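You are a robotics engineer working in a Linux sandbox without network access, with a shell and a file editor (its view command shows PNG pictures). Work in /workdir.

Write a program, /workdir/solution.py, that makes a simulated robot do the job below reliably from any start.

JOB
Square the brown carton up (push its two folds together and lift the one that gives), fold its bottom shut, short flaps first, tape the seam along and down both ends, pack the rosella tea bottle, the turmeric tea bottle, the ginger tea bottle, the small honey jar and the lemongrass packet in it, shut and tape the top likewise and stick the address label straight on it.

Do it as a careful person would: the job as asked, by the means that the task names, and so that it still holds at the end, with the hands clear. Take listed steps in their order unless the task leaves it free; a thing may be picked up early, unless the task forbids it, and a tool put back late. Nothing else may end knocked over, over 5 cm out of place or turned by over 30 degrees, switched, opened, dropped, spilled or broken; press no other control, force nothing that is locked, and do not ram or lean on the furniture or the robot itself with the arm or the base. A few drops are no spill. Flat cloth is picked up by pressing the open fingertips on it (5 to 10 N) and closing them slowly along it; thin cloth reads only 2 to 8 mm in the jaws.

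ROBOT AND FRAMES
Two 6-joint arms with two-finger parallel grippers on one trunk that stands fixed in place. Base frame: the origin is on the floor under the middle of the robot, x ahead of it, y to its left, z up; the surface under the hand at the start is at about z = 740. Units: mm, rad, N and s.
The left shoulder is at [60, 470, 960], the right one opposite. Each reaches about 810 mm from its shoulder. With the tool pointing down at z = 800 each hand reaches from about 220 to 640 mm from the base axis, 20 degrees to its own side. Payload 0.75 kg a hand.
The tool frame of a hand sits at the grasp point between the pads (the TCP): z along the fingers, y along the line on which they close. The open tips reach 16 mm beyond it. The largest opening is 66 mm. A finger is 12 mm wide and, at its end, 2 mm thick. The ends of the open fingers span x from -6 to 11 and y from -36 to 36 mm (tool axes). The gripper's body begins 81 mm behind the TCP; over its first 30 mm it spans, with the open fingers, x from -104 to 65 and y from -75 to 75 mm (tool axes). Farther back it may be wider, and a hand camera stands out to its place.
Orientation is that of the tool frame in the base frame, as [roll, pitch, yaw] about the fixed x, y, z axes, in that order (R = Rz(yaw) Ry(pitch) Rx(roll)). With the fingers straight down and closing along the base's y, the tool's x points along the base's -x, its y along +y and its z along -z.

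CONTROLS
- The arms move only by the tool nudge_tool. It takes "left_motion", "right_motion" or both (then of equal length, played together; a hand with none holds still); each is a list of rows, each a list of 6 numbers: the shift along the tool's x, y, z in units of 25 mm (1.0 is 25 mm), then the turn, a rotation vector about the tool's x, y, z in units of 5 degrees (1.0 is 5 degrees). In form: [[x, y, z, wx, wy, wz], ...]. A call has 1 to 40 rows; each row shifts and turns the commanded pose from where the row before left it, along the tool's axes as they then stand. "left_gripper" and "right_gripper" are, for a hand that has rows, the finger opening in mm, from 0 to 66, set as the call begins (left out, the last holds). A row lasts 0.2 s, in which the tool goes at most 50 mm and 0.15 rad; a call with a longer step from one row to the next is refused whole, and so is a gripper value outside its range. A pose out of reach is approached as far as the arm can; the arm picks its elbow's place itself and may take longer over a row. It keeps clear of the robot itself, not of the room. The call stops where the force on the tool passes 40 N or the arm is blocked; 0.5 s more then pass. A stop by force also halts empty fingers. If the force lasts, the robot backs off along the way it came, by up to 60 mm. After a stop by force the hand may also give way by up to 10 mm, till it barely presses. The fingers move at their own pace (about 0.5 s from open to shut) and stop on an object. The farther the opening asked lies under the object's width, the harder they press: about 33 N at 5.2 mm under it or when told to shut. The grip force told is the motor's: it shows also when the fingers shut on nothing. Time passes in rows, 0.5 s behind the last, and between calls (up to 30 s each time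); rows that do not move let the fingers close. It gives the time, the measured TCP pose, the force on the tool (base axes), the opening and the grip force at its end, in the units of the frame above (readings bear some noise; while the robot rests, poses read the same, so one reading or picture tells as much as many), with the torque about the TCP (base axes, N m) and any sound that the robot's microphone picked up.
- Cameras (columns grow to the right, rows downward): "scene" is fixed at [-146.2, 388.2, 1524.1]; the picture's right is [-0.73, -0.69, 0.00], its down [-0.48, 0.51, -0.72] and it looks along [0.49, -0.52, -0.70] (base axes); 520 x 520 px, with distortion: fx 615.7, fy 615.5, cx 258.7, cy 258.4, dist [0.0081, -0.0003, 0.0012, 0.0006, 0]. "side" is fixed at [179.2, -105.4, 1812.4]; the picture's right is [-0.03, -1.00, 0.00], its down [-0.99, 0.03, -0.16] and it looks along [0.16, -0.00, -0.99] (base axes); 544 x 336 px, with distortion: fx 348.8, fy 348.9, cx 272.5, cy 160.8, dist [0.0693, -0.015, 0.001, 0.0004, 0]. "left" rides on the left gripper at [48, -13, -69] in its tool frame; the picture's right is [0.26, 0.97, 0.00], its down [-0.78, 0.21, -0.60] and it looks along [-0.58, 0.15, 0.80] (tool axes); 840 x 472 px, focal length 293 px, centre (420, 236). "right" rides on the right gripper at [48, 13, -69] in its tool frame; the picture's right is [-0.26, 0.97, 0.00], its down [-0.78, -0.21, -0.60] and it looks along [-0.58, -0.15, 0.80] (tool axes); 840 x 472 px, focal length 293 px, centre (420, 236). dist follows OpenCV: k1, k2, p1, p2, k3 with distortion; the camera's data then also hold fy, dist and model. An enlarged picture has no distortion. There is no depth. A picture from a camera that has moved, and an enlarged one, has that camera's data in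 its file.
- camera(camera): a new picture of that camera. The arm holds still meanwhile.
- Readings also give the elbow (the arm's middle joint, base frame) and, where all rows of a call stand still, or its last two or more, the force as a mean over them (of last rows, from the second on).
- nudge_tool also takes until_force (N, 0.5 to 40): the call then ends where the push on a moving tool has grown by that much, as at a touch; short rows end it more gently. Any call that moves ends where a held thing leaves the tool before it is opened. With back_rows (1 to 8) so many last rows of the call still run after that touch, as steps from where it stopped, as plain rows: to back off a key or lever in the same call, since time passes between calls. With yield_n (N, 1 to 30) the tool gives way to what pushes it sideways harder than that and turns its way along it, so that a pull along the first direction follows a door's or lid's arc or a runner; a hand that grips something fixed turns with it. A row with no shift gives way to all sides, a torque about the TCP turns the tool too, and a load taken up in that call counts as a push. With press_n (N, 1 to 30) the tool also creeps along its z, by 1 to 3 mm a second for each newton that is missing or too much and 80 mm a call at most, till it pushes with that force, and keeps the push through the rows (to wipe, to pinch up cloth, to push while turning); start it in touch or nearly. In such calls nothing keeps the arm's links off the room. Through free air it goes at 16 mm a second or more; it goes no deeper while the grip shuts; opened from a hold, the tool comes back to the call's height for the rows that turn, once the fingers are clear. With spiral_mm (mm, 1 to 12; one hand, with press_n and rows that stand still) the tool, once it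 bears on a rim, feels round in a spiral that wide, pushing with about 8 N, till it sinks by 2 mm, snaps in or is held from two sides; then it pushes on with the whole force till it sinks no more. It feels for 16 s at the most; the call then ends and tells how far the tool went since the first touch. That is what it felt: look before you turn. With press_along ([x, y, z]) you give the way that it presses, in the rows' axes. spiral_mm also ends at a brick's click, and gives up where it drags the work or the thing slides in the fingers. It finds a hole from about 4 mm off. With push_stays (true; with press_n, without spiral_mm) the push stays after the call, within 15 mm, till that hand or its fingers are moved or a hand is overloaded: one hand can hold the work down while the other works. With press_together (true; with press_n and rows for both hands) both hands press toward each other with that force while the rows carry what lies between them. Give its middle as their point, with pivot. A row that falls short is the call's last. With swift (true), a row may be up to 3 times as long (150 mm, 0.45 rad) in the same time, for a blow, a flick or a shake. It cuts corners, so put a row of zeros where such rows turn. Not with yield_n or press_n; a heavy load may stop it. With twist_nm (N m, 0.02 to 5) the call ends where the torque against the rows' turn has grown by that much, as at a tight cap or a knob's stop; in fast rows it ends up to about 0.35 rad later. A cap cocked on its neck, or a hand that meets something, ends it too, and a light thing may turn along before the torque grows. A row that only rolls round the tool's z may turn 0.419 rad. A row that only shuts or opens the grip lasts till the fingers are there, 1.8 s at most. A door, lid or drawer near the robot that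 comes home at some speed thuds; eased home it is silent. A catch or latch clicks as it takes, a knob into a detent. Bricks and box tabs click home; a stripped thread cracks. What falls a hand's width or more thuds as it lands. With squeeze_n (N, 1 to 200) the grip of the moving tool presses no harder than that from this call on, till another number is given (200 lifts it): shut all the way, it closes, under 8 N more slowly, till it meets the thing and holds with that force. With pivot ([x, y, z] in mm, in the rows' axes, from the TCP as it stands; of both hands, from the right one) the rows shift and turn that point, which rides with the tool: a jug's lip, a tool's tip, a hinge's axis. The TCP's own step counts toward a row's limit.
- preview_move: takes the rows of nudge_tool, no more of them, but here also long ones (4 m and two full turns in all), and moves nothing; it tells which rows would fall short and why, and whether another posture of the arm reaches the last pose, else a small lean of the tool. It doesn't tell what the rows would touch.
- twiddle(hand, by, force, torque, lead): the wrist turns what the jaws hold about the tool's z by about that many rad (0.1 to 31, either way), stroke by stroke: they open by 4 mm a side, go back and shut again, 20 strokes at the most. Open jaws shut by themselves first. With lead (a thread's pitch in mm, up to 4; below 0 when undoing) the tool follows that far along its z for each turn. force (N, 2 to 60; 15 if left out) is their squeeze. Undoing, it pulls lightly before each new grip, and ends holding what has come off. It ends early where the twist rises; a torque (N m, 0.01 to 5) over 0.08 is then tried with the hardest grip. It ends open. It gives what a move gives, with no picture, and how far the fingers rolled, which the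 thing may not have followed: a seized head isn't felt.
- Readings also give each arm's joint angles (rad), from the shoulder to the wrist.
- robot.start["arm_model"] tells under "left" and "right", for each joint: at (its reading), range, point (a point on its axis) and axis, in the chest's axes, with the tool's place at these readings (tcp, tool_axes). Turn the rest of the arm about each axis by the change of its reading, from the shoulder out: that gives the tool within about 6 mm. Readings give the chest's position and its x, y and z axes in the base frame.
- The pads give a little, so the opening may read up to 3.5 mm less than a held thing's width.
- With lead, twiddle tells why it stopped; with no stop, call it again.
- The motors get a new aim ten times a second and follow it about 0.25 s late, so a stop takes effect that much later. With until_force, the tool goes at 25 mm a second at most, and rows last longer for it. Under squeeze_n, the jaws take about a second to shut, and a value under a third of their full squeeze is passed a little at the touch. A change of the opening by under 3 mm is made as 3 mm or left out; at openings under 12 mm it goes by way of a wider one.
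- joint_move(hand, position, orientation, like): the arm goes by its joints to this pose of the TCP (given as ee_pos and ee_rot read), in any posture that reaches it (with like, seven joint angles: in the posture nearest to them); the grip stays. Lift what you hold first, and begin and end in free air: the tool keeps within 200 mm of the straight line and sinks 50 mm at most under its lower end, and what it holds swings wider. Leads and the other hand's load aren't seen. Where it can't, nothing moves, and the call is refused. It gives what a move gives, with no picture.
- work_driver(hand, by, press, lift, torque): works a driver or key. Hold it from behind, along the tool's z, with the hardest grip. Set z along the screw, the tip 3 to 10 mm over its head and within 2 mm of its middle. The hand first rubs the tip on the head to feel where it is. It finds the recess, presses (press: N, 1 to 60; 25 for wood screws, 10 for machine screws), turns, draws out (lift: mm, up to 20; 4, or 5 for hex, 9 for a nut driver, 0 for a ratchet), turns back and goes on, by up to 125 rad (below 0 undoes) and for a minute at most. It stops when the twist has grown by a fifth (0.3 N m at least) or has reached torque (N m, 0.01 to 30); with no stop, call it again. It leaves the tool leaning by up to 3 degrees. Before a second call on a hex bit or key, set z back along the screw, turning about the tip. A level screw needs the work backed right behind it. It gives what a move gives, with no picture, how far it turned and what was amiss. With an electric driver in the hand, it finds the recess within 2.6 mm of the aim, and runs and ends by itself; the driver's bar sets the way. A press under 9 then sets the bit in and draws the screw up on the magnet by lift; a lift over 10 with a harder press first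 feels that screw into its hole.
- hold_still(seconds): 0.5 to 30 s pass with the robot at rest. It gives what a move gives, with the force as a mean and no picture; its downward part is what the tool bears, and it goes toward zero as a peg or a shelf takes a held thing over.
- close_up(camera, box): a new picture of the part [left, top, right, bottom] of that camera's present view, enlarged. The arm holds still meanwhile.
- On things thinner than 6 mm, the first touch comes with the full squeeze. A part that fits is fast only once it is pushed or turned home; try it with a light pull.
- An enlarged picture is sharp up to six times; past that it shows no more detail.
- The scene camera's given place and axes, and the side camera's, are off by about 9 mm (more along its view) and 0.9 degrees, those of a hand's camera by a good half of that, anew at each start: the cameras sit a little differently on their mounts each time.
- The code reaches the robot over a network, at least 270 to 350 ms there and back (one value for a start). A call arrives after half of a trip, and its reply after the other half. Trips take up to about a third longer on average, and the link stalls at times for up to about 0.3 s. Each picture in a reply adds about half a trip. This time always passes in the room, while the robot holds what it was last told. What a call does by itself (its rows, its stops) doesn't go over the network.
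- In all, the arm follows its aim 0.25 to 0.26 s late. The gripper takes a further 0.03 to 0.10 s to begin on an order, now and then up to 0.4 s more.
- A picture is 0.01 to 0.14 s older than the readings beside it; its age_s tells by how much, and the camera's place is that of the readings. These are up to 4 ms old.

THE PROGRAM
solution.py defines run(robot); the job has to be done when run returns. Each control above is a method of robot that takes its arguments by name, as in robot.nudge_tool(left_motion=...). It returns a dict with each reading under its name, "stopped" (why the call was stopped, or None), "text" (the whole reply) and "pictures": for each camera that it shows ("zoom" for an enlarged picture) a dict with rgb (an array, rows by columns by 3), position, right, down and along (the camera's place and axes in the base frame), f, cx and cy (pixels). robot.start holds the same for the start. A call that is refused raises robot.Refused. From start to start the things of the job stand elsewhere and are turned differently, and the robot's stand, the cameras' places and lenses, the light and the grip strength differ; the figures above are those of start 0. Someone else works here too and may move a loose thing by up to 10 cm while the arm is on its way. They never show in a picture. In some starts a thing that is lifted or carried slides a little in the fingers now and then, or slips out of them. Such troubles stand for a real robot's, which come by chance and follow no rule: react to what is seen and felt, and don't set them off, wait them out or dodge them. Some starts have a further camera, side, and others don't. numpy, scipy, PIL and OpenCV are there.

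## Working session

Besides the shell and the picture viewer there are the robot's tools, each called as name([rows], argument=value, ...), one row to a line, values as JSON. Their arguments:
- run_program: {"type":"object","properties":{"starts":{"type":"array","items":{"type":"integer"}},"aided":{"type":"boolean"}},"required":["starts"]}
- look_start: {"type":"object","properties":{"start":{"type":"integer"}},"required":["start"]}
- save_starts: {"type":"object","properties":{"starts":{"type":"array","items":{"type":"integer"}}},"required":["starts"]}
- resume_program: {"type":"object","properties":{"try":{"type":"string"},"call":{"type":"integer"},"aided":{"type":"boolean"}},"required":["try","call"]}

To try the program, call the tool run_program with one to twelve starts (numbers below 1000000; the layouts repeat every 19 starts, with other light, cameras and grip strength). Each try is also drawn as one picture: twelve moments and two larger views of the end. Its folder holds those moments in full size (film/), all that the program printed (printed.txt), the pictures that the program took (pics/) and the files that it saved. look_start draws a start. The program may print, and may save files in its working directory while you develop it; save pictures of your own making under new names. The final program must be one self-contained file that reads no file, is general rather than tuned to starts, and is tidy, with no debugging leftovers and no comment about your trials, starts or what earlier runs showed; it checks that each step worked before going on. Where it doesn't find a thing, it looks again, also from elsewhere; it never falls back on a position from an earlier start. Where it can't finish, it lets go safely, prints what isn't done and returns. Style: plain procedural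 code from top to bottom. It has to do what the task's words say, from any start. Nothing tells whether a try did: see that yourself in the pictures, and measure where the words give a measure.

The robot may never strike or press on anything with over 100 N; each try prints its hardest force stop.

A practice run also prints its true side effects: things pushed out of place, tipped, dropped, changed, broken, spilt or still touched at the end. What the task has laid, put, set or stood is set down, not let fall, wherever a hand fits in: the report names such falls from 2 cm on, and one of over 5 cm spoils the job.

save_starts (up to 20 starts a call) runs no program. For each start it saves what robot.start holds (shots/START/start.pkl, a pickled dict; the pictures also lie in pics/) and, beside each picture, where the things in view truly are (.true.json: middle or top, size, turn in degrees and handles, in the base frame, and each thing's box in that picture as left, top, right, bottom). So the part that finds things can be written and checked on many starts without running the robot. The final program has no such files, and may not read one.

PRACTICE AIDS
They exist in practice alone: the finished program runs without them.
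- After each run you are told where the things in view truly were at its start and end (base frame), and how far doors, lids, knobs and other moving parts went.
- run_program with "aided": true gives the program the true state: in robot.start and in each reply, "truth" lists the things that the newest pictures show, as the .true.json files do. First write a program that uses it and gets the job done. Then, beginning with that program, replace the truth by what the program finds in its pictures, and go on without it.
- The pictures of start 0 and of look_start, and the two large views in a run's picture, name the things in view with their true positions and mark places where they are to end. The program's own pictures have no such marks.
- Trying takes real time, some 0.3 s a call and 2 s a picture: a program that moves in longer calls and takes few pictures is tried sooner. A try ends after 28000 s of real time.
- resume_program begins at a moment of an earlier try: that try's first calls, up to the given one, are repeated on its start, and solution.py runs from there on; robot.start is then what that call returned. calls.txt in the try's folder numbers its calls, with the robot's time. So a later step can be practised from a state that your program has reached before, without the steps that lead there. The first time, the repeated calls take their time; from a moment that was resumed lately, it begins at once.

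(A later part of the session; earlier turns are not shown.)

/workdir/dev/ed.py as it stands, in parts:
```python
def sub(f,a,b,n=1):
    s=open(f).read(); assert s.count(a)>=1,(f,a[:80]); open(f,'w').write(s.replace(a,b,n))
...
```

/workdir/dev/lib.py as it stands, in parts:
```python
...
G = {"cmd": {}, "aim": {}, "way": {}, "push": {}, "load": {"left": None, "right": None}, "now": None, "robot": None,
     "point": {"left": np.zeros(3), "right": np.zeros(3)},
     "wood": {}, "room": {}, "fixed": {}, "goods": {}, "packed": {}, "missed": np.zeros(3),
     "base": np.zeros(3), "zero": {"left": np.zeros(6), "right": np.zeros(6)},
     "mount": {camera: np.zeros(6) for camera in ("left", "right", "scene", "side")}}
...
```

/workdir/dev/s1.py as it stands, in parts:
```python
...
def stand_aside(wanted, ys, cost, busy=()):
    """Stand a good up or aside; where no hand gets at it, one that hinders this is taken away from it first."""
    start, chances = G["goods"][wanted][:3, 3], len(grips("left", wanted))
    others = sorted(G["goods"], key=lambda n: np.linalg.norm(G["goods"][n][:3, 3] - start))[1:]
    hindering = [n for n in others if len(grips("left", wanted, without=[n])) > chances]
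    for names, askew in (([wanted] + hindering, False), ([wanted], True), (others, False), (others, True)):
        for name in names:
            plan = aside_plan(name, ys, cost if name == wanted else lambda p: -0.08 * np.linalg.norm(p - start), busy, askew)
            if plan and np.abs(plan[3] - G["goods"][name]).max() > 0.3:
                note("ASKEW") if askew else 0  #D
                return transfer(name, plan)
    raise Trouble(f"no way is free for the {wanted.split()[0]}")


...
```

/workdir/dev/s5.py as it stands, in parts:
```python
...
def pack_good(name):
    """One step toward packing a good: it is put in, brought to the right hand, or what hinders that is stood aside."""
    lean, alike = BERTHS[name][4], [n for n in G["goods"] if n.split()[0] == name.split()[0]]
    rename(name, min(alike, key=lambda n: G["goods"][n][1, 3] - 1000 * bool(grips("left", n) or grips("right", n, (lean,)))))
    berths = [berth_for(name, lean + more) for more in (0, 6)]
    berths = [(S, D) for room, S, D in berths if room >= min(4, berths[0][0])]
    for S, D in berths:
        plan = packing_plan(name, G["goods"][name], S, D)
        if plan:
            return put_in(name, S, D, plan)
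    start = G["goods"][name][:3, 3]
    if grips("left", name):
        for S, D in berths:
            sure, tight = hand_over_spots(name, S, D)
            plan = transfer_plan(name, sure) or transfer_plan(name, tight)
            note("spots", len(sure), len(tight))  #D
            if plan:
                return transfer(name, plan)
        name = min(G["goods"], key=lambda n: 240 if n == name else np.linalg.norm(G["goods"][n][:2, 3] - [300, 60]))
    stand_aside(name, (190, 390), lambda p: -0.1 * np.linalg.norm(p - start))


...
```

```bash
cd /workdir/dev; d=../runs/124_start149; grep -n "calibrated" $d/log.txt; n=$(grep -n "^== 6" $d/log.txt | cut -d: -f1); tail -n +$n $d/log.txt | cut -c1-210 | head -120; grep -n "def find_goods" -A48 find.py
```

```text
2:calibrated 16206 2.75 {'left': array([-0.7,  0.2, -0. ,  1.4,  0.3,  0.6]), 'right': array([ 0.3,  0.4, -0.2, -0.3, -0.4,  2.2])}
== 6 packing 447 923
fold 0 behind [2. 0.] #452 t=936 |l [377 -77 934] e=[-3 -1  0] F=[ 1 -1  2] g=66.0 |r [ 315 -234  943] e=[0 0 1] F=[1 0 2] g=65.7
   
fold 0 behind [1. 0.] #453 t=937 |l [387 -61 935] e=[ 0 -1  0] F=[  6 -11  -2] g=66.0 |r [ 307 -250  942] e=[-1  1  0] F=[6 5 0] g=65.7
   
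fold 20 behind [6. 3.] #454 t=939 |l [388 -39 931] e=[-8 -3  0] F=[  4 -15  -1] g=66.0 |r [ 297 -271  941] e=[-2  4  1] F=[ 6 10 -1] g=66.0
   
fold 45 behind [11.  6.] #455 t=941 |l [393 -25 924] e=[-11  -9   4] F=[  3 -14   3] g=66.0 |r [ 290 -289  931] e=[-1  5  4] F=[4 7 8] g=66.0
   
fold 76 behind [-0.  1.] #456 t=943 |l [402  -5 893] e=[-8 -3 -2] F=[-2 -1  9] g=66.0 |r [ 284 -308  903] e=[-1  1  1] F=[0 2 9] g=65.7
   
fold 35 behind [-1. -1.] #457 t=946 |l [400 -22 924] e=[-2  1 -1] F=[-7  7  0] g=66.0 |r [ 293 -287  933] e=[-1  0 -1] F=[-6 -4 -2] g=65.7
   
carton 0.52 #467 (351,-159,68) shear 4 flaps [-37 -34   1   4]
berth jar 27 9 [  26.   -32.  -130.5]
berth jar 33 2.5 [  26.   -32.  -130.5]
spots 0 20
transfer left jar 0 (272,233,-0) -> 0 (275,65,-0) lift 90 lean 0
last look jar 0.8 [ 0.9 -1.4] 0.0
took jar #479 t=980 |l [273 232 797] e=[ 0  0 -1] F=[0 0 3] g=48.2
held jar [-1.2 -2.9  1.7] 0.7 
set -0 #491 t=997 |l [274  65 797] e=[-1  0  1] F=[-1  1  7] g=48.2
berth jar 27 9 [  26.   -32.  -130.5]
berth jar 33 2.5 [  26.   -32.  -130.5]
pack jar (272,66,-7)
last look jar 0.8 [1.1 0.7] 0.0
took jar #513 t=1035 |r [274  67 794] e=[ 1  0 -4] F=[ 0 -4  2] g=47.9
held jar [-1.7 -2.8  2. ] 0.74 
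set -0 #527 t=1062 |r [ 390 -146  801] e=[0 1 1] F=[0 0 8] g=47.9
carton 0.52 #540 (351,-160,68) shear 5 flaps [-37 -34   1   4]
inside jar 0.65 [ 25.1 -24.4]
berth packet 20 3.7 [  26.    62.  -126.5]
berth packet 26 2.4 [  26.    62.  -126.5]
spots 40 4
transfer left packet 0 (267,146,7) -> 0 (275,95,69) lift 30 lean 0
last look packet 0.83 [ 0.6 -0.4] 0.1
took packet #553 t=1107 |l [267 146 792] e=[-1  1 -2] F=[ 0 -1  2] g=43.9
held packet [-0.2  0.2  1.4] 0.78 
set -0 #563 t=1121 |l [273  95 792] e=[-1  0  1] F=[0 1 7] g=43.9
berth packet 20 3.7 [  26.    62.  -126.5]
berth packet 26 2.4 [  26.    62.  -126.5]
pack packet (273,96,68)
   looks 0.22 0
last look packet 0.32 [12.2 -7.3] 3.6
TROUBLE the packet is not where it was
carton 0.53 #594 (350,-160,68) shear 5 flaps [-37 -34   1   4]
inside jar 0.64 [ 25.3 -24.2]
berth packet 20 3.5 [  26.    62.  -126.5]
berth packet 26 2.4 [  26.    62.  -126.5]
ASKEW
transfer left packet 0 (223,49,67) -> 0 (590,355,67) lift 135 lean 23
last look packet 0.84 [ 1.  -1.5] 0.2
took packet #607 t=1189 |l [230  65 796] e=[-1  0  0] F=[0 0 2] g=47.2
trouble #609 t=1202 |l [598 373 929] e=[0 0 0] F=[-1  0  0] g=30.7
TROUBLE a move was stopped (stopped in row 36 (left hand): the held thing left the tool; the commanded pose is now the measured one)
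carton 0.52 #620 (350,-160,68) shear 5 flaps [-37 -34   1   4]
inside jar 0.64 [ 24.3 -24.7]
   missing ['packet'] 4
   missing ['packet'] 5
   packet 2 1.23 0.73
transfer left packet 2 (651,287,157) -> 2 (564,300,60) lift 30 lean 20
last look packet 0.81 [ 0.5 -0.6] 0.1
took packet #649 t=1275 |l [662 313 763] e=[-1  1 -4] F=[ 5 -2  4] g=58.7
set 0 #656 t=1289 |l [591 287 763] e=[2 1 2] F=[-14   4   7] g=59.1
berth packet 20 3.9 [  26.    62.  -126.5]
berth packet 26 2.4 [  26.    62.  -126.5]
spots 40 4
transfer left packet 0 (584,288,59) -> 0 (275,95,69) lift 135 lean 0
   looks 0.73 0.61
last look packet 0.59 [ 8.6 -5.6] 1.3
   looks 0.75 0.61
last look packet 0.6 [ 1.2 -0.5] 0.2
took packet #676 t=1326 |l [596 280 801] e=[ 2 -2  7] F=[-6  1 11] g=0.0
took packet #679 t=1337 |l [597 280 804] e=[ 3 -1  5] F=[ 6 -2 -4] g=0.0
TROUBLE the packet is not in the jaws
carton 0.53 #689 (351,-160,68) shear 5 flaps [-37 -34   1   4]
inside jar 0.65 [ 24.9 -24.4]
berth packet 20 3.6 [  26.    62.  -126.5]
berth packet 26 2.4 [  26.    62.  -126.5]
ASKEW
transfer left packet 0 (627,264,60) -> 0 (275,355,60) lift 30 lean 12
   looks 0.75 0.6
last look packet 0.61 [-0.2 -0.4] 0.2
took packet #705 t=1384 |l [628 262 796] e=[ 1 -1  0] F=[ 6 -1  7] g=40.6
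trouble #707 t=1393 |l [278 356 827] e=[3 1 0] F=[ 5 -2 -3] g=0.0
TROUBLE the packet slipped from the jaws
carton 0.53 #717 (351,-160,68) shear 5 flaps [-37 -34   1   4]
inside jar 0.65 [ 24.6 -24.5]
berth packet 20 3.8 [  26.    62.  -126.5]
berth packet 26 2.4 [  26.    62.  -126.5]
ASKEW
transfer left packet 0 (634,260,60) -> 0 (275,355,60) lift 30 lean 12
   looks 0.75 0.59
last look packet 0.59 [ 1.8 -1.1] 0.9
took packet #733 t=1447 |l [636 259 797] e=[0 0 1] F=[-12   4   4] g=42.2
trouble #735 t=1456 |l [277 353 824] e=[ 2 -2 -2] F=[ 6 -2 -4] g=0.0
TROUBLE the packet slipped from the jaws
carton 0.53 #745 (351,-160,68) shear 5 flaps [-37 -34   1   4]
inside jar 0.65 [ 25.  -24.2]
berth packet 20 3.5 [  26.    62.  -126.5]
berth packet 26 2.4 [  26.    62.  -126.5]
ASKEW
transfer left packet 0 (640,256,60) -> 0 (275,355,60) lift 30 lean 12
   looks 0.76 0.6
last look packet 0.6 [ 2.1 -1.5] 0.7
took packet #761 t=1511 |l [644 255 797] e=[1 0 0] F=[-10   4   4] g=39.3
trouble #763 t=1520 |l [276 354 828] e=[ 1 -1  1] F=[ 5 -2 -2] g=0.0
TROUBLE the packet slipped from the jaws
carton 0.53 #773 (350,-160,68) shear 5 flaps [-37 -34   1   4]
inside jar 0.64 [ 24.5 -24.8]
berth packet 20 4.1 [  26.    62.  -126.5]
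berth packet 26 2.4 [  26.    62.  -126.5]
ASKEW
transfer left packet 0 (650,253,60) -> 0 (275,355,60) lift 30 lean 12
   looks 0.75 0.6
last look packet 0.6 [ 1.1 -2.4] 0.3
took packet #789 t=1574 |l [651 250 795] e=[ 0  0 -2] F=[ 4 -1  5] g=54.8
took packet #792 t=1584 |l [652 250 813] e=[ 1 -1 11] F=[-5  3 -2] g=0.0
TROUBLE the packet is not in the jaws
carton 0.53 #802 (350,-160,68) shear 5 flaps [-37 -34   1   4]
197:def find_goods(views):
198-    """The frames of the goods that are still to be packed, if all of them are seen; to see a fallen one takes many views."""
199-    missing, many, found = list(G["goods"]), len(views) > 5, []
200-    for kind in GOODS:
201-        number = sum(name.startswith(kind) for name in missing)
202-        if number:
203-            found += [(*judged(views, kind, T), kind) for T in guesses(views, kind, number + 1, many)]
204-    for score, edges, T, kind in sorted(found, key=lambda f: -f[0]):
205-        name = next((name for name in missing if name.startswith(kind)), None)
206-        others = [s for other in G["goods"] if other not in missing for s in G["room"][other]]
207-        sure = score > 0.8 if many else score > 0.92 and edges > 0.53
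208-        if name and sure and distance(carried(T, good_balls(name)), others) > -10:
209-            missing.remove(name)
210-            stand_good(name, T if attitude_of(T) else pinned(views, kind, T, 2)[0])
211-            note("  ", name, attitude_of(T), round(score, 2), round(edges, 2)) if edges < 0.52 or attitude_of(T) else 0  #D
212-    note("   missing", missing, len(views)) if missing else 0  #D
213-    return None if missing else G["goods"]
214-
215-
216-def panels_of(B, shear, flaps, depth):
217-    """The four walls and four upper flaps (+x, -x, +y, -y; degrees inward) of the carton whose rim has the frame B."""
218-    walls, leaves = [], []
219-    for ends, angle, drop in zip((((1, -1), (1, 1)), ((-1, 1), (-1, -1)), ((1, 1), (-1, 1)), ((-1, -1), (1, -1))), np.radians(flaps), (0, 0, 3.5, 3.5)):
220-        a, b = (np.array([78.5 * sx * math.cos(rad(shear)), 113.5 * sy + 78.5 * sx * math.sin(rad(shear)), -drop]) for sx, sy in ends)
221-        walls.append(at(B, [a, b, a - Z * (depth - drop), b - Z * (depth - drop)]))
222-        along = unit(b - a)
223-        inward = np.cross(Z, along)
224-        lift = (inward * (1 - math.cos(angle)) + Z * math.sin(angle)) * 1.75
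225-        a, b, leaf = a + 4 * along + lift, b - 4 * along + lift, 75 * (Z * math.cos(angle) + inward * math.sin(angle))
226-        leaves.append(at(B, [a, b, a + leaf, b + leaf]))
227-    return walls + leaves
228-
229-
230-def place_carton(**state):
231-    carton = G.setdefault("carton", {})
232-    carton.update(state)
233-    G["room"]["carton"] = []
234-    for a, b, c, _ in panels_of(**carton):
235-        frame = pose(a, axes(np.cross(b - a, c - a), b - a))
236-        G["room"]["carton"].append(solid(frame, (0, np.linalg.norm(b - a)), (0, np.linalg.norm(c - a)), (0, 0), 2))
237-    G["room"]["inside"] = [solid(carton["B"], (-78, 78), (-113, 113), (-carton["depth"], -60))]
238-
239-
240-def fit_carton(views, span, flap_span):
241-    """Refine the carton's place, shear and flaps; returns how well its edges agree with the views."""
242-    B, shear, flaps, depth = (G["carton"][key] for key in ("B", "shear", "flaps", "depth"))
243-    flaps = np.array(flaps, float)
244-
245-    def body(x):
```

```bash
cd /workdir/dev; cat > /tmp/e.py <<'E'
import sys; sys.path.insert(0,'/workdir/dev')
from ed import *
sub('s5.py','''    stand_aside(name, (190, 390), lambda p: -0.1 * np.linalg.norm(p - start))
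''','''        return stand_aside(name, (190, 390), lambda p: -0.1 * np.linalg.norm(p - start))
    return stand_aside(name, (190, 390), lambda p: 0.15 * np.linalg.norm(p[:2] - [320, 230]))
''')
sub('s1.py','''np.abs(plan[3] - G["goods"][name]).max() > 0.3:''','''np.abs(plan[3] - G["goods"][name]).max() > (0.3 if name == wanted else 12):''')
E
python3 /tmp/e.py; ./dev.sh; (timeout 110 ./mcn.py 6 0-12 16 > /tmp/o.txt 2>&1 & timeout 110 ./mc.py 6 0-3 0 3 7 12 > /tmp/n.txt 2>&1; wait); cut -c1-260 /tmp/o.txt | head -20; echo; cut -c1-260 /tmp/n.txt | head -20; for r in 109 118 121; do stat -c '%y %n' bak$r/solution_final.py; stat -c '%y' ../runs/${r}_*/calls.txt | sort | cut -c12-16 | tr '\n' ' '; echo; done; ./final.py; diff ../solution.py bak121/solution_final.py; mkdir -p bak125; cp lib.py cam.py cal.py see.py room.py find.py s[0-9].py dbg.py bak125/; cp ../solution.py bak125/solution_final.py
```

```text
16 0 ok takes 12 askew 0 cpu 11 
16 1 ok takes 13 askew 1 cpu 10 
16 2 ok takes 13 askew 1 cpu 9 
16 3 ok takes 11 askew 0 cpu 9 
16 4 ok takes 12 askew 0 cpu 11 
16 5 FAIL the goods cannot all be packed takes 7 askew 0 cpu 45 MOVE packet att0 (224,119) B(210,226) | TROUBLE no way is free for the packet
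16 6 ok takes 13 askew 1 cpu 10 

0 0 ok takes 12 askew 0 cpu 8 
0 1 ok takes 18 askew 1 cpu 19 
0 2 ok takes 15 askew 0 cpu 10 
3 0 ok takes 17 askew 1 cpu 14 
3 1 ok takes 16 askew 3 cpu 14 
3 2 ok takes 12 askew 0 cpu 8 
7 0 ok takes 13 askew 0 cpu 11 
7 1 ok takes 13 askew 0 cpu 9 
7 2 ok takes 15 askew 0 cpu 12 
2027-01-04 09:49:12.970827325 +0000 bak109/solution_final.py
00:00 00:00 00:00 00:00 00:00 00:00 00:00 00:00 00:00 00:00 00:00 00:00 
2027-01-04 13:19:27.692229310 +0000 bak118/solution_final.py
00:00 00:00 00:00 00:00 00:00 00:00 00:00 00:00 00:00 00:00 00:00 00:00 
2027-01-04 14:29:20.248107137 +0000 bak121/solution_final.py
00:00 00:00 00:00 00:00 00:00 00:00 00:00 00:00 00:00 00:00 00:00 00:00 
unused: []
find_flat undefined set() unused {'x'}
overturned_guns undefined set() unused {'x'}
find_gun undefined set() unused {'x'}
pinned undefined set() unused {'x'}
hand_over_spots undefined set() unused {'found'}
2672 lines, longest 153
723,728d722
< def guarded(hand, T):
<     """Where the robot, which goes by its readings, takes its stand to be while the hand is near a pose; it will not move in there."""
<     q, (frame, half, _) = ik(hand, T), G["room"]["stand"][0]
<     return [] if q is None else [(frame @ shifted(fk(hand, q - G["zero"][hand])[0], -G["base"]) @ inv(T), half, 1)]
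< 
< 
1179c1173
<         room = room_for(hand, [shifted(P, way * d) for d in (0, 20, 45, 80)], opening_for(name), solids + guarded(hand, P))
---
>         room = room_for(hand, [shifted(P, way * d) for d in (0, 20, 45, 80)], opening_for(name), solids)
1243a1238
>     G["missed"] = np.zeros(3)
1247d1241
<         G["missed"] = np.zeros(3)
1391c1385
<             if plan and np.abs(plan[3] - G["goods"][name]).max() > (0.3 if name == wanted else 12):
---
>             if plan and np.abs(plan[3] - G["goods"][name]).max() > 0.3:
2478,2479c2472
<         return stand_aside(name, (190, 390), lambda p: -0.1 * np.linalg.norm(p - start))
<     return stand_aside(name, (190, 390), lambda p: 0.15 * np.linalg.norm(p[:2] - [320, 230]))
---
>     stand_aside(name, (190, 390), lambda p: -0.1 * np.linalg.norm(p - start))
```

run_program(starts=[160,161,162,163,164,165,166,167,168,169])

```text
start 160: the program ran to its end; ended at 2303 s after 1220 calls; force stops 0; side effects: none; picture: runs/125_start160/film.png
truly, at the start (base frame, mm): brown carton middle [390.0, -200.0, 742.0], turned -82.0 degrees; rosella tea bottle middle [256.0, 172.0, 795.0], turned -148.0 degrees; brown carton inside top [331.0, -208.0, 818.0], turned -82.0 degrees; turmeric tea bottle middle [232.0, 18.0, 795.0], turned -83.0 degrees; ginger tea bottle middle [348.0, 131.0, 795.0], turned -97.0 degrees; small honey jar middle [332.0, 15.0, 772.0], turned 35.0 degrees; lemongrass packet middle [525.0, 151.0, 770.0], turned -73.0 degrees; address label middle [458.0, 25.0, 815.0], turned -98.0 degrees; label feeder middle [484.0, 21.0, 777.0], turned -98.0 degrees; brown carton left wall middle [385.0, -165.0, 748.0], turned to 2.0 degrees (shut 90.0, open 0.0); brown carton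 left bottom flap middle [286.0, -179.0, 748.0], turned to 0.0 degrees (shut 90.0, open 0.0); brown carton left top flap middle [484.0, -151.0, 748.0], turned to 0.0 degrees (shut 90.0, open 0.0); brown carton front bottom flap middle [287.0, -214.0, 742.0], turned to 0.0 degrees (shut 90.0, open 0.0); brown carton front top flap middle [493.0, -185.0, 742.0], turned to 0.0 degrees (shut 90.0, open 0.0); brown carton back bottom flap middle [308.0, -363.0, 751.0], turned to 0.0 degrees (shut 90.0, open 0.0); brown carton back wall middle [411.0, -348.0, 751.0], turned to 178.0 degrees (shut 90.0, open 0.0)
truly, at the end (base frame, mm): brown carton middle [307.0, -235.0, 807.0], turned 156.0 degrees; rosella tea bottle middle [324.0, -156.0, 799.0], turned -161.0 degrees; brown carton inside top [338.0, -165.0, 748.0], turned 156.0 degrees; turmeric tea bottle middle [325.0, -207.0, 799.0], turned 111.0 degrees; ginger tea bottle middle [345.0, -108.0, 799.0], turned -80.0 degrees; small honey jar middle [371.0, -147.0, 778.0], turned 82.0 degrees; lemongrass packet middle [290.0, -112.0, 777.0], turned -115.0 degrees; address label middle [320.0, -192.0, 875.0], turned -113.0 degrees; brown carton front top flap middle [322.0, -200.0, 873.0], turned to 90.3 degrees (shut 90.0, open 0.0); brown carton left top flap middle [403.0, -195.0, 865.0], turned to 95.9 degrees (shut 90.0, open 0.0); blue tape gun middle [460.0, -570.0, 769.0], turned 23.0 degrees; brown carton left wall middle [438.0, -210.0, 807.0], turned to 88.3 degrees (shut 90.0, open 0.0); brown carton back top flap middle [350.0, -128.0, 873.0], turned to 90.3 degrees (shut 90.0, open 0.0); brown carton right top flap middle [269.0, -133.0, 869.0], turned to 90.3 degrees (shut 90.0, open 0.0); brown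 carton front bottom flap middle [322.0, -200.0, 742.0], turned to 90.0 degrees (shut 90.0, open 0.0); brown carton left bottom flap middle [403.0, -195.0, 745.0], turned to 89.7 degrees (shut 90.0, open 0.0)
truly, parts that move: brown carton left wall turns from 90 (shut) to 0 (open) degrees: 2 at the start, 2 to 135 on the way, 88.3 at the end; brown carton left bottom flap turns from 90 (shut) to 0 (open) degrees: 0 at the start, 0 to 159.1 on the way, 89.7 at the end; brown carton left top flap turns from 90 (shut) to 0 (open) degrees: 0 at the start, 0 to 168.1 on the way, 95.9 at the end; brown carton front bottom flap turns from 90 (shut) to 0 (open) degrees: 0 at the start, -3.1 to 90.5 on the way, 90 at the end; brown carton front top flap turns from 90 (shut) to 0 (open) degrees: 0 at the start, -71.7 to 90.5 on the way, 90.3 at the end; brown carton back bottom flap turns from 90 (shut) to 0 (open) degrees: 0 at the start, -9.7 to 90.5 on the way, 90 at the end; brown carton back wall turns from 90 (shut) to 0 (open) degrees: 178 at the start, 45 to 178 on the way, 91.7 at the end; brown carton back top flap turns from 90 (shut) to 0 (open) degrees: 0 at the start, -76.2 to 90.4 on the way, 90.3 at the end
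Looking again, because the jar is not where it was.
Looking again, because a move was stopped (stopped in row 6 (right hand): the held thing left the tool; the commanded pose is now the measured one).
The carton is packed, taped and labelled.

start 161: the program ran to its end; ended at 254 s after 99 calls; force stops 0; side effects: none; picture: runs/125_start161/film.png
truly, at the start (base frame, mm): brown carton middle [353.0, -207.0, 742.0], turned -97.0 degrees; rosella tea bottle middle [502.0, -72.0, 795.0], turned -80.0 degrees; brown carton inside top [294.0, -201.0, 818.0], turned -97.0 degrees; turmeric tea bottle middle [300.0, 29.0, 795.0], turned 178.0 degrees; ginger tea bottle middle [291.0, 120.0, 795.0], turned -78.0 degrees; small honey jar middle [371.0, -45.0, 772.0], turned 73.0 degrees; lemongrass packet middle [452.0, 163.0, 770.0], turned -138.0 degrees; address label middle [482.0, 34.0, 815.0], turned -85.0 degrees; label feeder middle [508.0, 37.0, 777.0], turned -85.0 degrees; brown carton back top flap middle [439.0, -368.0, 751.0], turned to 0.0 degrees (shut 90.0, open 0.0); brown carton back wall middle [336.0, -356.0, 751.0], turned to 178.0 degrees (shut 90.0, open 0.0); brown carton front top flap middle [456.0, -219.0, 742.0], turned to 0.0 degrees (shut 90.0, open 0.0); brown carton left top flap middle [456.0, -184.0, 748.0], turned to 0.0 degrees (shut 90.0, open 0.0); brown carton left wall middle [357.0, -172.0, 748.0], turned to 2.0 degrees (shut 90.0, open 0.0); brown carton left bottom flap middle [258.0, -161.0, 748.0], turned to 0.0 degrees (shut 90.0, open 0.0); brown carton back bottom flap middle [233.0, -344.0, 751.0], turned to 0.0 degrees (shut 90.0, open 0.0)
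truly, at the end (base frame, mm): brown carton middle [353.0, -207.0, 742.0], turned -97.0 degrees; rosella tea bottle middle [502.0, -72.0, 795.0], turned -80.0 degrees; brown carton inside top [294.0, -201.0, 818.0], turned -97.0 degrees; turmeric tea bottle middle [300.0, 29.0, 795.0], turned 178.0 degrees; ginger tea bottle middle [291.0, 120.0, 795.0], turned -78.0 degrees; small honey jar middle [371.0, -45.0, 772.0], turned 73.0 degrees; lemongrass packet middle [452.0, 163.0, 770.0], turned -138.0 degrees; address label middle [482.0, 34.0, 815.0], turned -85.0 degrees; brown carton back wall middle [336.0, -356.0, 751.0], turned to 178.0 degrees (shut 90.0, open 0.0); blue tape gun middle [423.0, -570.0, 769.0], turned 17.0 degrees; brown carton back top flap middle [439.0, -368.0, 751.0], turned to 0.0 degrees (shut 90.0, open 0.0); brown carton back bottom flap middle [233.0, -344.0, 751.0], turned to 0.0 degrees (shut 90.0, open 0.0); brown carton front top flap middle [456.0, -219.0, 742.0], turned to 0.0 degrees (shut 90.0, open 0.0); brown carton left wall middle [357.0, -172.0, 748.0], turned to 2.0 degrees (shut 90.0, open 0.0); brown carton front bottom flap middle [250.0, -195.0, 742.0], turned to 0.0 degrees (shut 90.0, open 0.0); brown carton left top flap middle [456.0, -184.0, 748.0], turned to 0.0 degrees (shut 90.0, open 0.0)
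truly, parts that move: brown carton back top flap turns from 90 (shut) to 0 (open) degrees: 0 at the start, 0 to 0 on the way, 0 at the end; brown carton back wall turns from 90 (shut) to 0 (open) degrees: 178 at the start, 178 to 178 on the way, 178 at the end; brown carton front top flap turns from 90 (shut) to 0 (open) degrees: 0 at the start, 0 to 0 on the way, 0 at the end; brown carton left top flap turns from 90 (shut) to 0 (open) degrees: 0 at the start, 0 to 0 on the way, 0 at the end; brown carton left wall turns from 90 (shut) to 0 (open) degrees: 2 at the start, 2 to 2 on the way, 2 at the end; brown carton left bottom flap turns from 90 (shut) to 0 (open) degrees: 0 at the start, 0 to 0 on the way, 0 at the end; brown carton back bottom flap turns from 90 (shut) to 0 (open) degrees: 0 at the start, 0 to 0 on the way, 0 at the end; brown carton front bottom flap turns from 90 (shut) to 0 (open) degrees: 0 at the start, 0 to 0 on the way, 0 at the end
Stopped because the flat carton cannot be seen. Not done: finding the things, squaring the carton up, standing it up, folding the bottom, taping the bottom, turning it over, packing, folding the top, taping the top, sticking the label on.

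start 162: the program ran to its end; ended at 2210 s after 1180 calls; force stops 0; side effects: none; picture: runs/125_start162/film.png
truly, at the start (base frame, mm): brown carton middle [462.0, -215.0, 742.0], turned -56.0 degrees; rosella tea bottle middle [312.0, -19.0, 795.0], turned -84.0 degrees; brown carton inside top [413.0, -249.0, 818.0], turned -56.0 degrees; turmeric tea bottle middle [407.0, -37.0, 795.0], turned -157.0 degrees; ginger tea bottle middle [385.0, 72.0, 795.0], turned 40.0 degrees; small honey jar middle [492.0, 216.0, 772.0], turned 95.0 degrees; lemongrass packet middle [443.0, 141.0, 770.0], turned -179.0 degrees; address label middle [589.0, 82.0, 815.0], turned -88.0 degrees; brown carton front bottom flap middle [377.0, -274.0, 742.0], turned to 0.0 degrees (shut 90.0, open 0.0); brown carton left bottom flap middle [360.0, -242.0, 748.0], turned to 0.0 degrees (shut 90.0, open 0.0); brown carton left wall middle [443.0, -186.0, 748.0], turned to 2.0 degrees (shut 90.0, open 0.0); brown carton back bottom flap middle [462.0, -397.0, 751.0], turned to 0.0 degrees (shut 90.0, open 0.0); brown carton back wall middle [547.0, -338.0, 751.0], turned to 178.0 degrees (shut 90.0, open 0.0); brown carton right bottom flap middle [485.0, -424.0, 744.0], turned to -0.0 degrees (shut 90.0, open 0.0); brown carton right wall middle [567.0, -368.0, 744.0], turned to 2.0 degrees (shut 90.0, open 0.0); brown carton left top flap middle [525.0, -129.0, 748.0], turned to 0.0 degrees (shut 90.0, open 0.0)
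truly, at the end (base frame, mm): brown carton middle [338.0, -228.0, 807.0], turned 157.0 degrees; rosella tea bottle middle [372.0, -105.0, 799.0], turned -21.0 degrees; brown carton inside top [368.0, -157.0, 748.0], turned 157.0 degrees; turmeric tea bottle middle [354.0, -156.0, 799.0], turned 80.0 degrees; ginger tea bottle middle [356.0, -208.0, 799.0], turned -121.0 degrees; small honey jar middle [397.0, -142.0, 778.0], turned 126.0 degrees; lemongrass packet middle [319.0, -110.0, 777.0], turned -114.0 degrees; address label middle [354.0, -190.0, 875.0], turned -113.0 degrees; brown carton front top flap middle [353.0, -192.0, 873.0], turned to 90.2 degrees (shut 90.0, open 0.0); brown carton left top flap middle [433.0, -186.0, 866.0], turned to 95.3 degrees (shut 90.0, open 0.0); blue tape gun middle [497.0, -582.0, 769.0], turned 26.0 degrees; brown carton left wall middle [469.0, -199.0, 807.0], turned to 88.1 degrees (shut 90.0, open 0.0); brown carton back top flap middle [379.0, -119.0, 873.0], turned to 90.3 degrees (shut 90.0, open 0.0); brown carton right top flap middle [298.0, -126.0, 869.0], turned to 90.0 degrees (shut 90.0, open 0.0); brown carton front bottom flap middle [353.0, -192.0, 742.0], turned to 90.0 degrees (shut 90.0, open 0.0); brown carton left bottom flap middle [433.0, -186.0, 745.0], turned to 89.7 degrees (shut 90.0, open 0.0)
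truly, parts that move: brown carton front bottom flap turns from 90 (shut) to 0 (open) degrees: 0 at the start, 0 to 90.4 on the way, 90 at the end; brown carton left bottom flap turns from 90 (shut) to 0 (open) degrees: 0 at the start, 0 to 161.1 on the way, 89.7 at the end; brown carton left wall turns from 90 (shut) to 0 (open) degrees: 2 at the start, 2 to 135 on the way, 88.1 at the end; brown carton back bottom flap turns from 90 (shut) to 0 (open) degrees: 0 at the start, -10.1 to 90.5 on the way, 90 at the end; brown carton back wall turns from 90 (shut) to 0 (open) degrees: 178 at the start, 45 to 178 on the way, 91.9 at the end; brown carton right bottom flap turns from 90 (shut) to 0 (open) degrees: -0 at the start, -0 to 168.8 on the way, 89.7 at the end; brown carton right wall turns from 90 (shut) to 0 (open) degrees: 2 at the start, 2 to 135 on the way, 88.1 at the end; brown carton left top flap turns from 90 (shut) to 0 (open) degrees: 0 at the start, 0 to 167.6 on the way, 95.3 at the end
The carton is packed, taped and labelled.

start 163: the program ran to its end; ended at 2156 s after 1129 calls; force stops 0; side effects: none; picture: runs/125_start163/film.png
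truly, at the start (base frame, mm): brown carton middle [463.0, -241.0, 742.0], turned -108.0 degrees; rosella tea bottle middle [283.0, -103.0, 795.0], turned -120.0 degrees; brown carton inside top [406.0, -223.0, 818.0], turned -108.0 degrees; turmeric tea bottle middle [421.0, -24.0, 795.0], turned 72.0 degrees; ginger tea bottle middle [297.0, 210.0, 795.0], turned -166.0 degrees; small honey jar middle [354.0, 57.0, 772.0], turned 114.0 degrees; lemongrass packet middle [422.0, 155.0, 770.0], turned -35.0 degrees; address label middle [549.0, -21.0, 815.0], turned -100.0 degrees; brown carton left bottom flap middle [378.0, -177.0, 748.0], turned to 0.0 degrees (shut 90.0, open 0.0); brown carton front bottom flap middle [363.0, -209.0, 742.0], turned to 0.0 degrees (shut 90.0, open 0.0); brown carton left wall middle [473.0, -207.0, 748.0], turned to 2.0 degrees (shut 90.0, open 0.0); brown carton back bottom flap middle [318.0, -352.0, 751.0], turned to 0.0 degrees (shut 90.0, open 0.0); brown carton back wall middle [417.0, -383.0, 751.0], turned to 178.0 degrees (shut 90.0, open 0.0); brown carton left top flap middle [568.0, -237.0, 748.0], turned to 0.0 degrees (shut 90.0, open 0.0); brown carton front top flap middle [562.0, -272.0, 742.0], turned to 0.0 degrees (shut 90.0, open 0.0); brown carton back top flap middle [516.0, -415.0, 751.0], turned to 0.0 degrees (shut 90.0, open 0.0)
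truly, at the end (base frame, mm): brown carton middle [314.0, -232.0, 807.0], turned 157.0 degrees; rosella tea bottle middle [349.0, -111.0, 799.0], turned -120.0 degrees; brown carton inside top [344.0, -162.0, 748.0], turned 157.0 degrees; turmeric tea bottle middle [334.0, -157.0, 799.0], turned 56.0 degrees; ginger tea bottle middle [339.0, -210.0, 799.0], turned 30.0 degrees; small honey jar middle [379.0, -145.0, 778.0], turned 119.0 degrees; lemongrass packet middle [296.0, -115.0, 777.0], turned 66.0 degrees; address label middle [329.0, -194.0, 875.0], turned -112.0 degrees; brown carton front top flap middle [329.0, -197.0, 873.0], turned to 90.2 degrees (shut 90.0, open 0.0); brown carton left top flap middle [410.0, -190.0, 866.0], turned to 94.8 degrees (shut 90.0, open 0.0); blue tape gun middle [445.0, -604.0, 769.0], turned 7.0 degrees; brown carton left wall middle [446.0, -204.0, 807.0], turned to 88.5 degrees (shut 90.0, open 0.0); brown carton back top flap middle [356.0, -124.0, 873.0], turned to 90.3 degrees (shut 90.0, open 0.0); brown carton right top flap middle [275.0, -131.0, 869.0], turned to 90.0 degrees (shut 90.0, open 0.0); brown carton front bottom flap middle [329.0, -197.0, 742.0], turned to 90.0 degrees (shut 90.0, open 0.0); brown carton left bottom flap middle [410.0, -190.0, 745.0], turned to 89.7 degrees (shut 90.0, open 0.0)
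truly, parts that move: brown carton left bottom flap turns from 90 (shut) to 0 (open) degrees: 0 at the start, 0 to 161.9 on the way, 89.7 at the end; brown carton front bottom flap turns from 90 (shut) to 0 (open) degrees: 0 at the start, -2.6 to 90.4 on the way, 90 at the end; brown carton left wall turns from 90 (shut) to 0 (open) degrees: 2 at the start, 2 to 135 on the way, 88.5 at the end; brown carton back bottom flap turns from 90 (shut) to 0 (open) degrees: 0 at the start, -7.5 to 90.5 on the way, 90 at the end; brown carton back wall turns from 90 (shut) to 0 (open) degrees: 178 at the start, 45 to 178 on the way, 91.5 at the end; brown carton left top flap turns from 90 (shut) to 0 (open) degrees: 0 at the start, 0 to 163.3 on the way, 94.8 at the end; brown carton front top flap turns from 90 (shut) to 0 (open) degrees: 0 at the start, -71.3 to 90.4 on the way, 90.2 at the end; brown carton back top flap turns from 90 (shut) to 0 (open) degrees: 0 at the start, -74.6 to 90.4 on the way, 90.3 at the end
Looking again, because a move was stopped (stopped in row 4 (left hand): the held thing left the tool; the commanded pose is now the measured one).
Looking again, because the blade does not cut the tape.
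The carton is packed, taped and labelled.

start 164: the program ran to its end; ended at 2140 s after 1128 calls; force stops 0; side effects: none; picture: runs/125_start164/film.png
truly, at the start (base frame, mm): brown carton middle [363.0, -114.0, 742.0], turned -78.0 degrees; rosella tea bottle middle [412.0, 148.0, 795.0], turned -67.0 degrees; brown carton inside top [305.0, -126.0, 818.0], turned -78.0 degrees; turmeric tea bottle middle [575.0, 13.0, 795.0], turned 101.0 degrees; ginger tea bottle middle [276.0, 135.0, 795.0], turned -28.0 degrees; small honey jar middle [363.0, 49.0, 772.0], turned -85.0 degrees; lemongrass packet middle [314.0, 230.0, 770.0], turned 60.0 degrees; address label middle [562.0, 145.0, 815.0], turned -99.0 degrees; brown carton left bottom flap middle [258.0, -100.0, 748.0], turned to 0.0 degrees (shut 90.0, open 0.0); brown carton front bottom flap middle [262.0, -136.0, 742.0], turned to 0.0 degrees (shut 90.0, open 0.0); brown carton left wall middle [356.0, -80.0, 748.0], turned to 2.0 degrees (shut 90.0, open 0.0); brown carton back bottom flap middle [292.0, -282.0, 751.0], turned to 0.0 degrees (shut 90.0, open 0.0); brown carton back wall middle [394.0, -261.0, 751.0], turned to 178.0 degrees (shut 90.0, open 0.0); brown carton left top flap middle [454.0, -59.0, 748.0], turned to 0.0 degrees (shut 90.0, open 0.0); brown carton front top flap middle [465.0, -93.0, 742.0], turned to 0.0 degrees (shut 90.0, open 0.0); brown carton back top flap middle [496.0, -240.0, 751.0], turned to 0.0 degrees (shut 90.0, open 0.0)
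truly, at the end (base frame, mm): brown carton middle [312.0, -235.0, 807.0], turned 157.0 degrees; rosella tea bottle middle [330.0, -210.0, 799.0], turned 129.0 degrees; brown carton inside top [342.0, -165.0, 748.0], turned 157.0 degrees; turmeric tea bottle middle [349.0, -111.0, 799.0], turned 117.0 degrees; ginger tea bottle middle [334.0, -160.0, 799.0], turned -41.0 degrees; small honey jar middle [378.0, -146.0, 778.0], turned 112.0 degrees; lemongrass packet middle [303.0, -112.0, 777.0], turned -112.0 degrees; address label middle [324.0, -196.0, 875.0], turned -113.0 degrees; brown carton front top flap middle [327.0, -200.0, 873.0], turned to 90.3 degrees (shut 90.0, open 0.0); brown carton left top flap middle [408.0, -194.0, 867.0], turned to 93.5 degrees (shut 90.0, open 0.0); blue tape gun middle [502.0, -496.0, 769.0], turned 21.0 degrees; brown carton left wall middle [443.0, -208.0, 807.0], turned to 88.5 degrees (shut 90.0, open 0.0); brown carton back top flap middle [354.0, -128.0, 873.0], turned to 90.3 degrees (shut 90.0, open 0.0); brown carton right top flap middle [273.0, -134.0, 869.0], turned to 90.0 degrees (shut 90.0, open 0.0); brown carton front bottom flap middle [327.0, -200.0, 742.0], turned to 90.0 degrees (shut 90.0, open 0.0); brown carton left bottom flap middle [408.0, -194.0, 745.0], turned to 89.7 degrees (shut 90.0, open 0.0)
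truly, parts that move: brown carton left bottom flap turns from 90 (shut) to 0 (open) degrees: 0 at the start, 0 to 160.5 on the way, 89.7 at the end; brown carton front bottom flap turns from 90 (shut) to 0 (open) degrees: 0 at the start, 0 to 90.4 on the way, 90 at the end; brown carton left wall turns from 90 (shut) to 0 (open) degrees: 2 at the start, 2 to 135 on the way, 88.5 at the end; brown carton back bottom flap turns from 90 (shut) to 0 (open) degrees: 0 at the start, -7.8 to 90.4 on the way, 90 at the end; brown carton back wall turns from 90 (shut) to 0 (open) degrees: 178 at the start, 45 to 178 on the way, 91.5 at the end; brown carton left top flap turns from 90 (shut) to 0 (open) degrees: 0 at the start, 0 to 165.4 on the way, 93.5 at the end; brown carton front top flap turns from 90 (shut) to 0 (open) degrees: 0 at the start, -68.6 to 90.5 on the way, 90.3 at the end; brown carton back top flap turns from 90 (shut) to 0 (open) degrees: 0 at the start, -76.3 to 90.4 on the way, 90.3 at the end
Looking again, because a move was stopped (stopped in row 5 (right hand): the held thing left the tool; the commanded pose is now the measured one).
The carton is packed, taped and labelled.

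start 165: the program ran to its end; ended at 2369 s after 1269 calls; force stops 1, the hardest at 40 N; side effects: none; picture: runs/125_start165/film.png
truly, at the start (base frame, mm): brown carton middle [526.0, -245.0, 742.0], turned -121.0 degrees; rosella tea bottle middle [434.0, 206.0, 795.0], turned -180.0 degrees; brown carton inside top [475.0, -214.0, 818.0], turned -121.0 degrees; turmeric tea bottle middle [452.0, 20.0, 795.0], turned -173.0 degrees; ginger tea bottle middle [348.0, 103.0, 795.0], turned 110.0 degrees; small honey jar middle [415.0, -47.0, 772.0], turned 83.0 degrees; lemongrass packet middle [330.0, 238.0, 770.0], turned -62.0 degrees; address label middle [558.0, 80.0, 815.0], turned -66.0 degrees; brown carton left bottom flap middle [458.0, -164.0, 748.0], turned to 0.0 degrees (shut 90.0, open 0.0); brown carton front bottom flap middle [437.0, -192.0, 742.0], turned to 0.0 degrees (shut 90.0, open 0.0); brown carton back bottom flap middle [359.0, -320.0, 751.0], turned to 0.0 degrees (shut 90.0, open 0.0); brown carton left wall middle [544.0, -215.0, 748.0], turned to 2.0 degrees (shut 90.0, open 0.0); brown carton back wall middle [448.0, -374.0, 751.0], turned to 178.0 degrees (shut 90.0, open 0.0)
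truly, at the end (base frame, mm): brown carton middle [338.0, -232.0, 807.0], turned 154.0 degrees; rosella tea bottle middle [376.0, -109.0, 799.0], turned -162.0 degrees; brown carton inside top [371.0, -162.0, 748.0], turned 154.0 degrees; turmeric tea bottle middle [355.0, -165.0, 799.0], turned -141.0 degrees; ginger tea bottle middle [361.0, -208.0, 799.0], turned -53.0 degrees; small honey jar middle [403.0, -146.0, 778.0], turned 113.0 degrees; lemongrass packet middle [325.0, -116.0, 777.0], turned -113.0 degrees; address label middle [352.0, -190.0, 875.0], turned -116.0 degrees; brown carton front top flap middle [354.0, -197.0, 873.0], turned to 90.3 degrees (shut 90.0, open 0.0); brown carton left top flap middle [434.0, -194.0, 864.0], turned to 97.8 degrees (shut 90.0, open 0.0); brown carton left wall middle [469.0, -209.0, 807.0], turned to 87.4 degrees (shut 90.0, open 0.0); brown carton back top flap middle [382.0, -125.0, 873.0], turned to 90.3 degrees (shut 90.0, open 0.0); brown carton right top flap middle [302.0, -128.0, 869.0], turned to 90.2 degrees (shut 90.0, open 0.0); brown carton front bottom flap middle [354.0, -197.0, 742.0], turned to 90.0 degrees (shut 90.0, open 0.0); blue tape gun middle [533.0, -628.0, 769.0], turned 18.0 degrees; brown carton left bottom flap middle [434.0, -194.0, 745.0], turned to 89.7 degrees (shut 90.0, open 0.0)
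truly, parts that move: brown carton left bottom flap turns from 90 (shut) to 0 (open) degrees: 0 at the start, 0 to 162.2 on the way, 89.7 at the end; brown carton front bottom flap turns from 90 (shut) to 0 (open) degrees: 0 at the start, 0 to 90.4 on the way, 90 at the end; brown carton back bottom flap turns from 90 (shut) to 0 (open) degrees: 0 at the start, -7.5 to 90.5 on the way, 90 at the end; brown carton left wall turns from 90 (shut) to 0 (open) degrees: 2 at the start, 2 to 135 on the way, 87.4 at the end; brown carton back wall turns from 90 (shut) to 0 (open) degrees: 178 at the start, 45 to 178 on the way, 92.6 at the end; brown carton back top flap turns from 90 (shut) to 0 (open) degrees: 0 at the start, -76.3 to 90.4 on the way, 90.3 at the end; brown carton front top flap turns from 90 (shut) to 0 (open) degrees: 0 at the start, -67.4 to 90.5 on the way, 90.3 at the end; brown carton left top flap turns from 90 (shut) to 0 (open) degrees: 0 at the start, 0 to 166.7 on the way, 97.8 at the end
Looking again, because the packet is not where it was.
The carton is packed, taped and labelled.

start 166: the program ran to its end; ended at 2007 s after 1071 calls; force stops 0; side effects: none; picture: runs/125_start166/film.png
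truly, at the start (base frame, mm): brown carton middle [363.0, -75.0, 742.0], turned -90.0 degrees; rosella tea bottle middle [421.0, 278.0, 795.0], turned 113.0 degrees; brown carton inside top [303.0, -75.0, 818.0], turned -90.0 degrees; turmeric tea bottle middle [247.0, 180.0, 795.0], turned -92.0 degrees; ginger tea bottle middle [251.0, 255.0, 795.0], turned -106.0 degrees; small honey jar middle [316.0, 140.0, 772.0], turned 88.0 degrees; lemongrass packet middle [334.0, 259.0, 770.0], turned 87.0 degrees; address label middle [478.0, 175.0, 815.0], turned -90.0 degrees; brown carton left wall middle [363.0, -40.0, 748.0], turned to 2.0 degrees (shut 90.0, open 0.0); brown carton left bottom flap middle [263.0, -40.0, 748.0], turned to 0.0 degrees (shut 90.0, open 0.0); brown carton front bottom flap middle [259.0, -75.0, 742.0], turned to 0.0 degrees (shut 90.0, open 0.0); brown carton left top flap middle [463.0, -40.0, 748.0], turned to 0.0 degrees (shut 90.0, open 0.0); brown carton front top flap middle [467.0, -75.0, 742.0], turned to 0.0 degrees (shut 90.0, open 0.0); label feeder middle [504.0, 175.0, 777.0], turned -90.0 degrees; brown carton back wall middle [363.0, -225.0, 751.0], turned to 178.0 degrees (shut 90.0, open 0.0); brown carton back bottom flap middle [259.0, -225.0, 751.0], turned to 0.0 degrees (shut 90.0, open 0.0)
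truly, at the end (base frame, mm): brown carton middle [312.0, -233.0, 807.0], turned 157.0 degrees; rosella tea bottle middle [334.0, -208.0, 799.0], turned -49.0 degrees; brown carton inside top [342.0, -163.0, 748.0], turned 157.0 degrees; turmeric tea bottle middle [353.0, -112.0, 799.0], turned -74.0 degrees; ginger tea bottle middle [334.0, -161.0, 799.0], turned 151.0 degrees; small honey jar middle [380.0, -148.0, 779.0], turned 45.0 degrees; lemongrass packet middle [298.0, -114.0, 777.0], turned 64.0 degrees; address label middle [325.0, -197.0, 875.0], turned -115.0 degrees; blue tape gun middle [368.0, -473.0, 769.0], turned 9.0 degrees; brown carton front top flap middle [327.0, -198.0, 873.0], turned to 90.3 degrees (shut 90.0, open 0.0); brown carton left top flap middle [409.0, -192.0, 866.0], turned to 94.9 degrees (shut 90.0, open 0.0); brown carton left wall middle [444.0, -206.0, 807.0], turned to 88.9 degrees (shut 90.0, open 0.0); label feeder middle [504.0, 175.0, 777.0], turned -90.0 degrees; brown carton back top flap middle [355.0, -126.0, 873.0], turned to 90.3 degrees (shut 90.0, open 0.0); brown carton right top flap middle [274.0, -132.0, 869.0], turned to 90.0 degrees (shut 90.0, open 0.0); brown carton front bottom flap middle [327.0, -198.0, 742.0], turned to 90.0 degrees (shut 90.0, open 0.0)
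truly, parts that move: brown carton left wall turns from 90 (shut) to 0 (open) degrees: 2 at the start, 2 to 135 on the way, 88.9 at the end; brown carton left bottom flap turns from 90 (shut) to 0 (open) degrees: 0 at the start, 0 to 162.9 on the way, 89.7 at the end; brown carton front bottom flap turns from 90 (shut) to 0 (open) degrees: 0 at the start, -0.7 to 90.4 on the way, 90 at the end; brown carton left top flap turns from 90 (shut) to 0 (open) degrees: 0 at the start, 0 to 164.3 on the way, 94.9 at the end; brown carton front top flap turns from 90 (shut) to 0 (open) degrees: 0 at the start, -70.5 to 90.5 on the way, 90.3 at the end; brown carton back wall turns from 90 (shut) to 0 (open) degrees: 178 at the start, 45 to 178 on the way, 91.1 at the end; brown carton back bottom flap turns from 90 (shut) to 0 (open) degrees: 0 at the start, -10.6 to 90.5 on the way, 90 at the end; brown carton right wall turns from 90 (shut) to 0 (open) degrees: 2 at the start, 2 to 135 on the way, 88.9 at the end
The carton is packed, taped and labelled.

start 167: the program ran to its end; ended at 2143 s after 1118 calls; force stops 0; side effects: none; picture: runs/125_start167/film.png
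truly, at the start (base frame, mm): brown carton middle [330.0, -158.0, 742.0], turned -72.0 degrees; rosella tea bottle middle [213.0, 267.0, 795.0], turned -152.0 degrees; brown carton inside top [273.0, -176.0, 818.0], turned -72.0 degrees; turmeric tea bottle middle [267.0, 160.0, 795.0], turned -93.0 degrees; ginger tea bottle middle [346.0, 287.0, 795.0], turned -87.0 degrees; small honey jar middle [223.0, 55.0, 772.0], turned -60.0 degrees; lemongrass packet middle [336.0, 165.0, 770.0], turned 77.0 degrees; address label middle [446.0, 137.0, 815.0], turned -89.0 degrees; label feeder middle [472.0, 137.0, 777.0], turned -89.0 degrees; brown carton left bottom flap middle [224.0, -155.0, 748.0], turned to 0.0 degrees (shut 90.0, open 0.0); brown carton left wall middle [319.0, -125.0, 748.0], turned to 2.0 degrees (shut 90.0, open 0.0); brown carton front bottom flap middle [231.0, -190.0, 742.0], turned to 0.0 degrees (shut 90.0, open 0.0); brown carton left top flap middle [414.0, -94.0, 748.0], turned to 0.0 degrees (shut 90.0, open 0.0); brown carton front top flap middle [429.0, -126.0, 742.0], turned to 0.0 degrees (shut 90.0, open 0.0); brown carton back wall middle [376.0, -300.0, 751.0], turned to 178.0 degrees (shut 90.0, open 0.0); brown carton back bottom flap middle [277.0, -333.0, 751.0], turned to 0.0 degrees (shut 90.0, open 0.0)
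truly, at the end (base frame, mm): brown carton middle [309.0, -232.0, 807.0], turned 157.0 degrees; rosella tea bottle middle [346.0, -105.0, 799.0], turned -140.0 degrees; brown carton inside top [339.0, -162.0, 748.0], turned 157.0 degrees; turmeric tea bottle middle [331.0, -209.0, 799.0], turned 120.0 degrees; ginger tea bottle middle [321.0, -161.0, 799.0], turned -14.0 degrees; small honey jar middle [373.0, -143.0, 778.0], turned -66.0 degrees; lemongrass packet middle [293.0, -112.0, 777.0], turned 68.0 degrees; address label middle [323.0, -194.0, 875.0], turned -115.0 degrees; brown carton front top flap middle [324.0, -197.0, 873.0], turned to 90.3 degrees (shut 90.0, open 0.0); blue tape gun middle [409.0, -469.0, 769.0], turned 9.0 degrees; brown carton left top flap middle [405.0, -191.0, 867.0], turned to 93.1 degrees (shut 90.0, open 0.0); brown carton left wall middle [441.0, -206.0, 807.0], turned to 88.8 degrees (shut 90.0, open 0.0); brown carton back top flap middle [352.0, -125.0, 873.0], turned to 90.3 degrees (shut 90.0, open 0.0); brown carton right top flap middle [271.0, -131.0, 869.0], turned to 90.0 degrees (shut 90.0, open 0.0); label feeder middle [472.0, 137.0, 777.0], turned -89.0 degrees; brown carton front bottom flap middle [324.0, -197.0, 742.0], turned to 90.0 degrees (shut 90.0, open 0.0)
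truly, parts that move: brown carton left bottom flap turns from 90 (shut) to 0 (open) degrees: 0 at the start, 0 to 163.1 on the way, 89.7 at the end; brown carton left wall turns from 90 (shut) to 0 (open) degrees: 2 at the start, 2 to 135 on the way, 88.8 at the end; brown carton front bottom flap turns from 90 (shut) to 0 (open) degrees: 0 at the start, -1.2 to 90.4 on the way, 90 at the end; brown carton left top flap turns from 90 (shut) to 0 (open) degrees: 0 at the start, 0 to 165.5 on the way, 93.1 at the end; brown carton front top flap turns from 90 (shut) to 0 (open) degrees: 0 at the start, -68.9 to 90.5 on the way, 90.3 at the end; brown carton back wall turns from 90 (shut) to 0 (open) degrees: 178 at the start, 45 to 178 on the way, 91.2 at the end; brown carton back bottom flap turns from 90 (shut) to 0 (open) degrees: 0 at the start, -9.6 to 90.5 on the way, 90 at the end; brown carton right wall turns from 90 (shut) to 0 (open) degrees: 2 at the start, 2 to 135 on the way, 88.8 at the end
Looking again, because a move was stopped (stopped in row 6 (right hand): the held thing left the tool; the commanded pose is now the measured one).
The carton is packed, taped and labelled.

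start 168: the program ran to its end; ended at 2124 s after 1120 calls; force stops 1, the hardest at 48 N; side effects: none; picture: runs/125_start168/film.png
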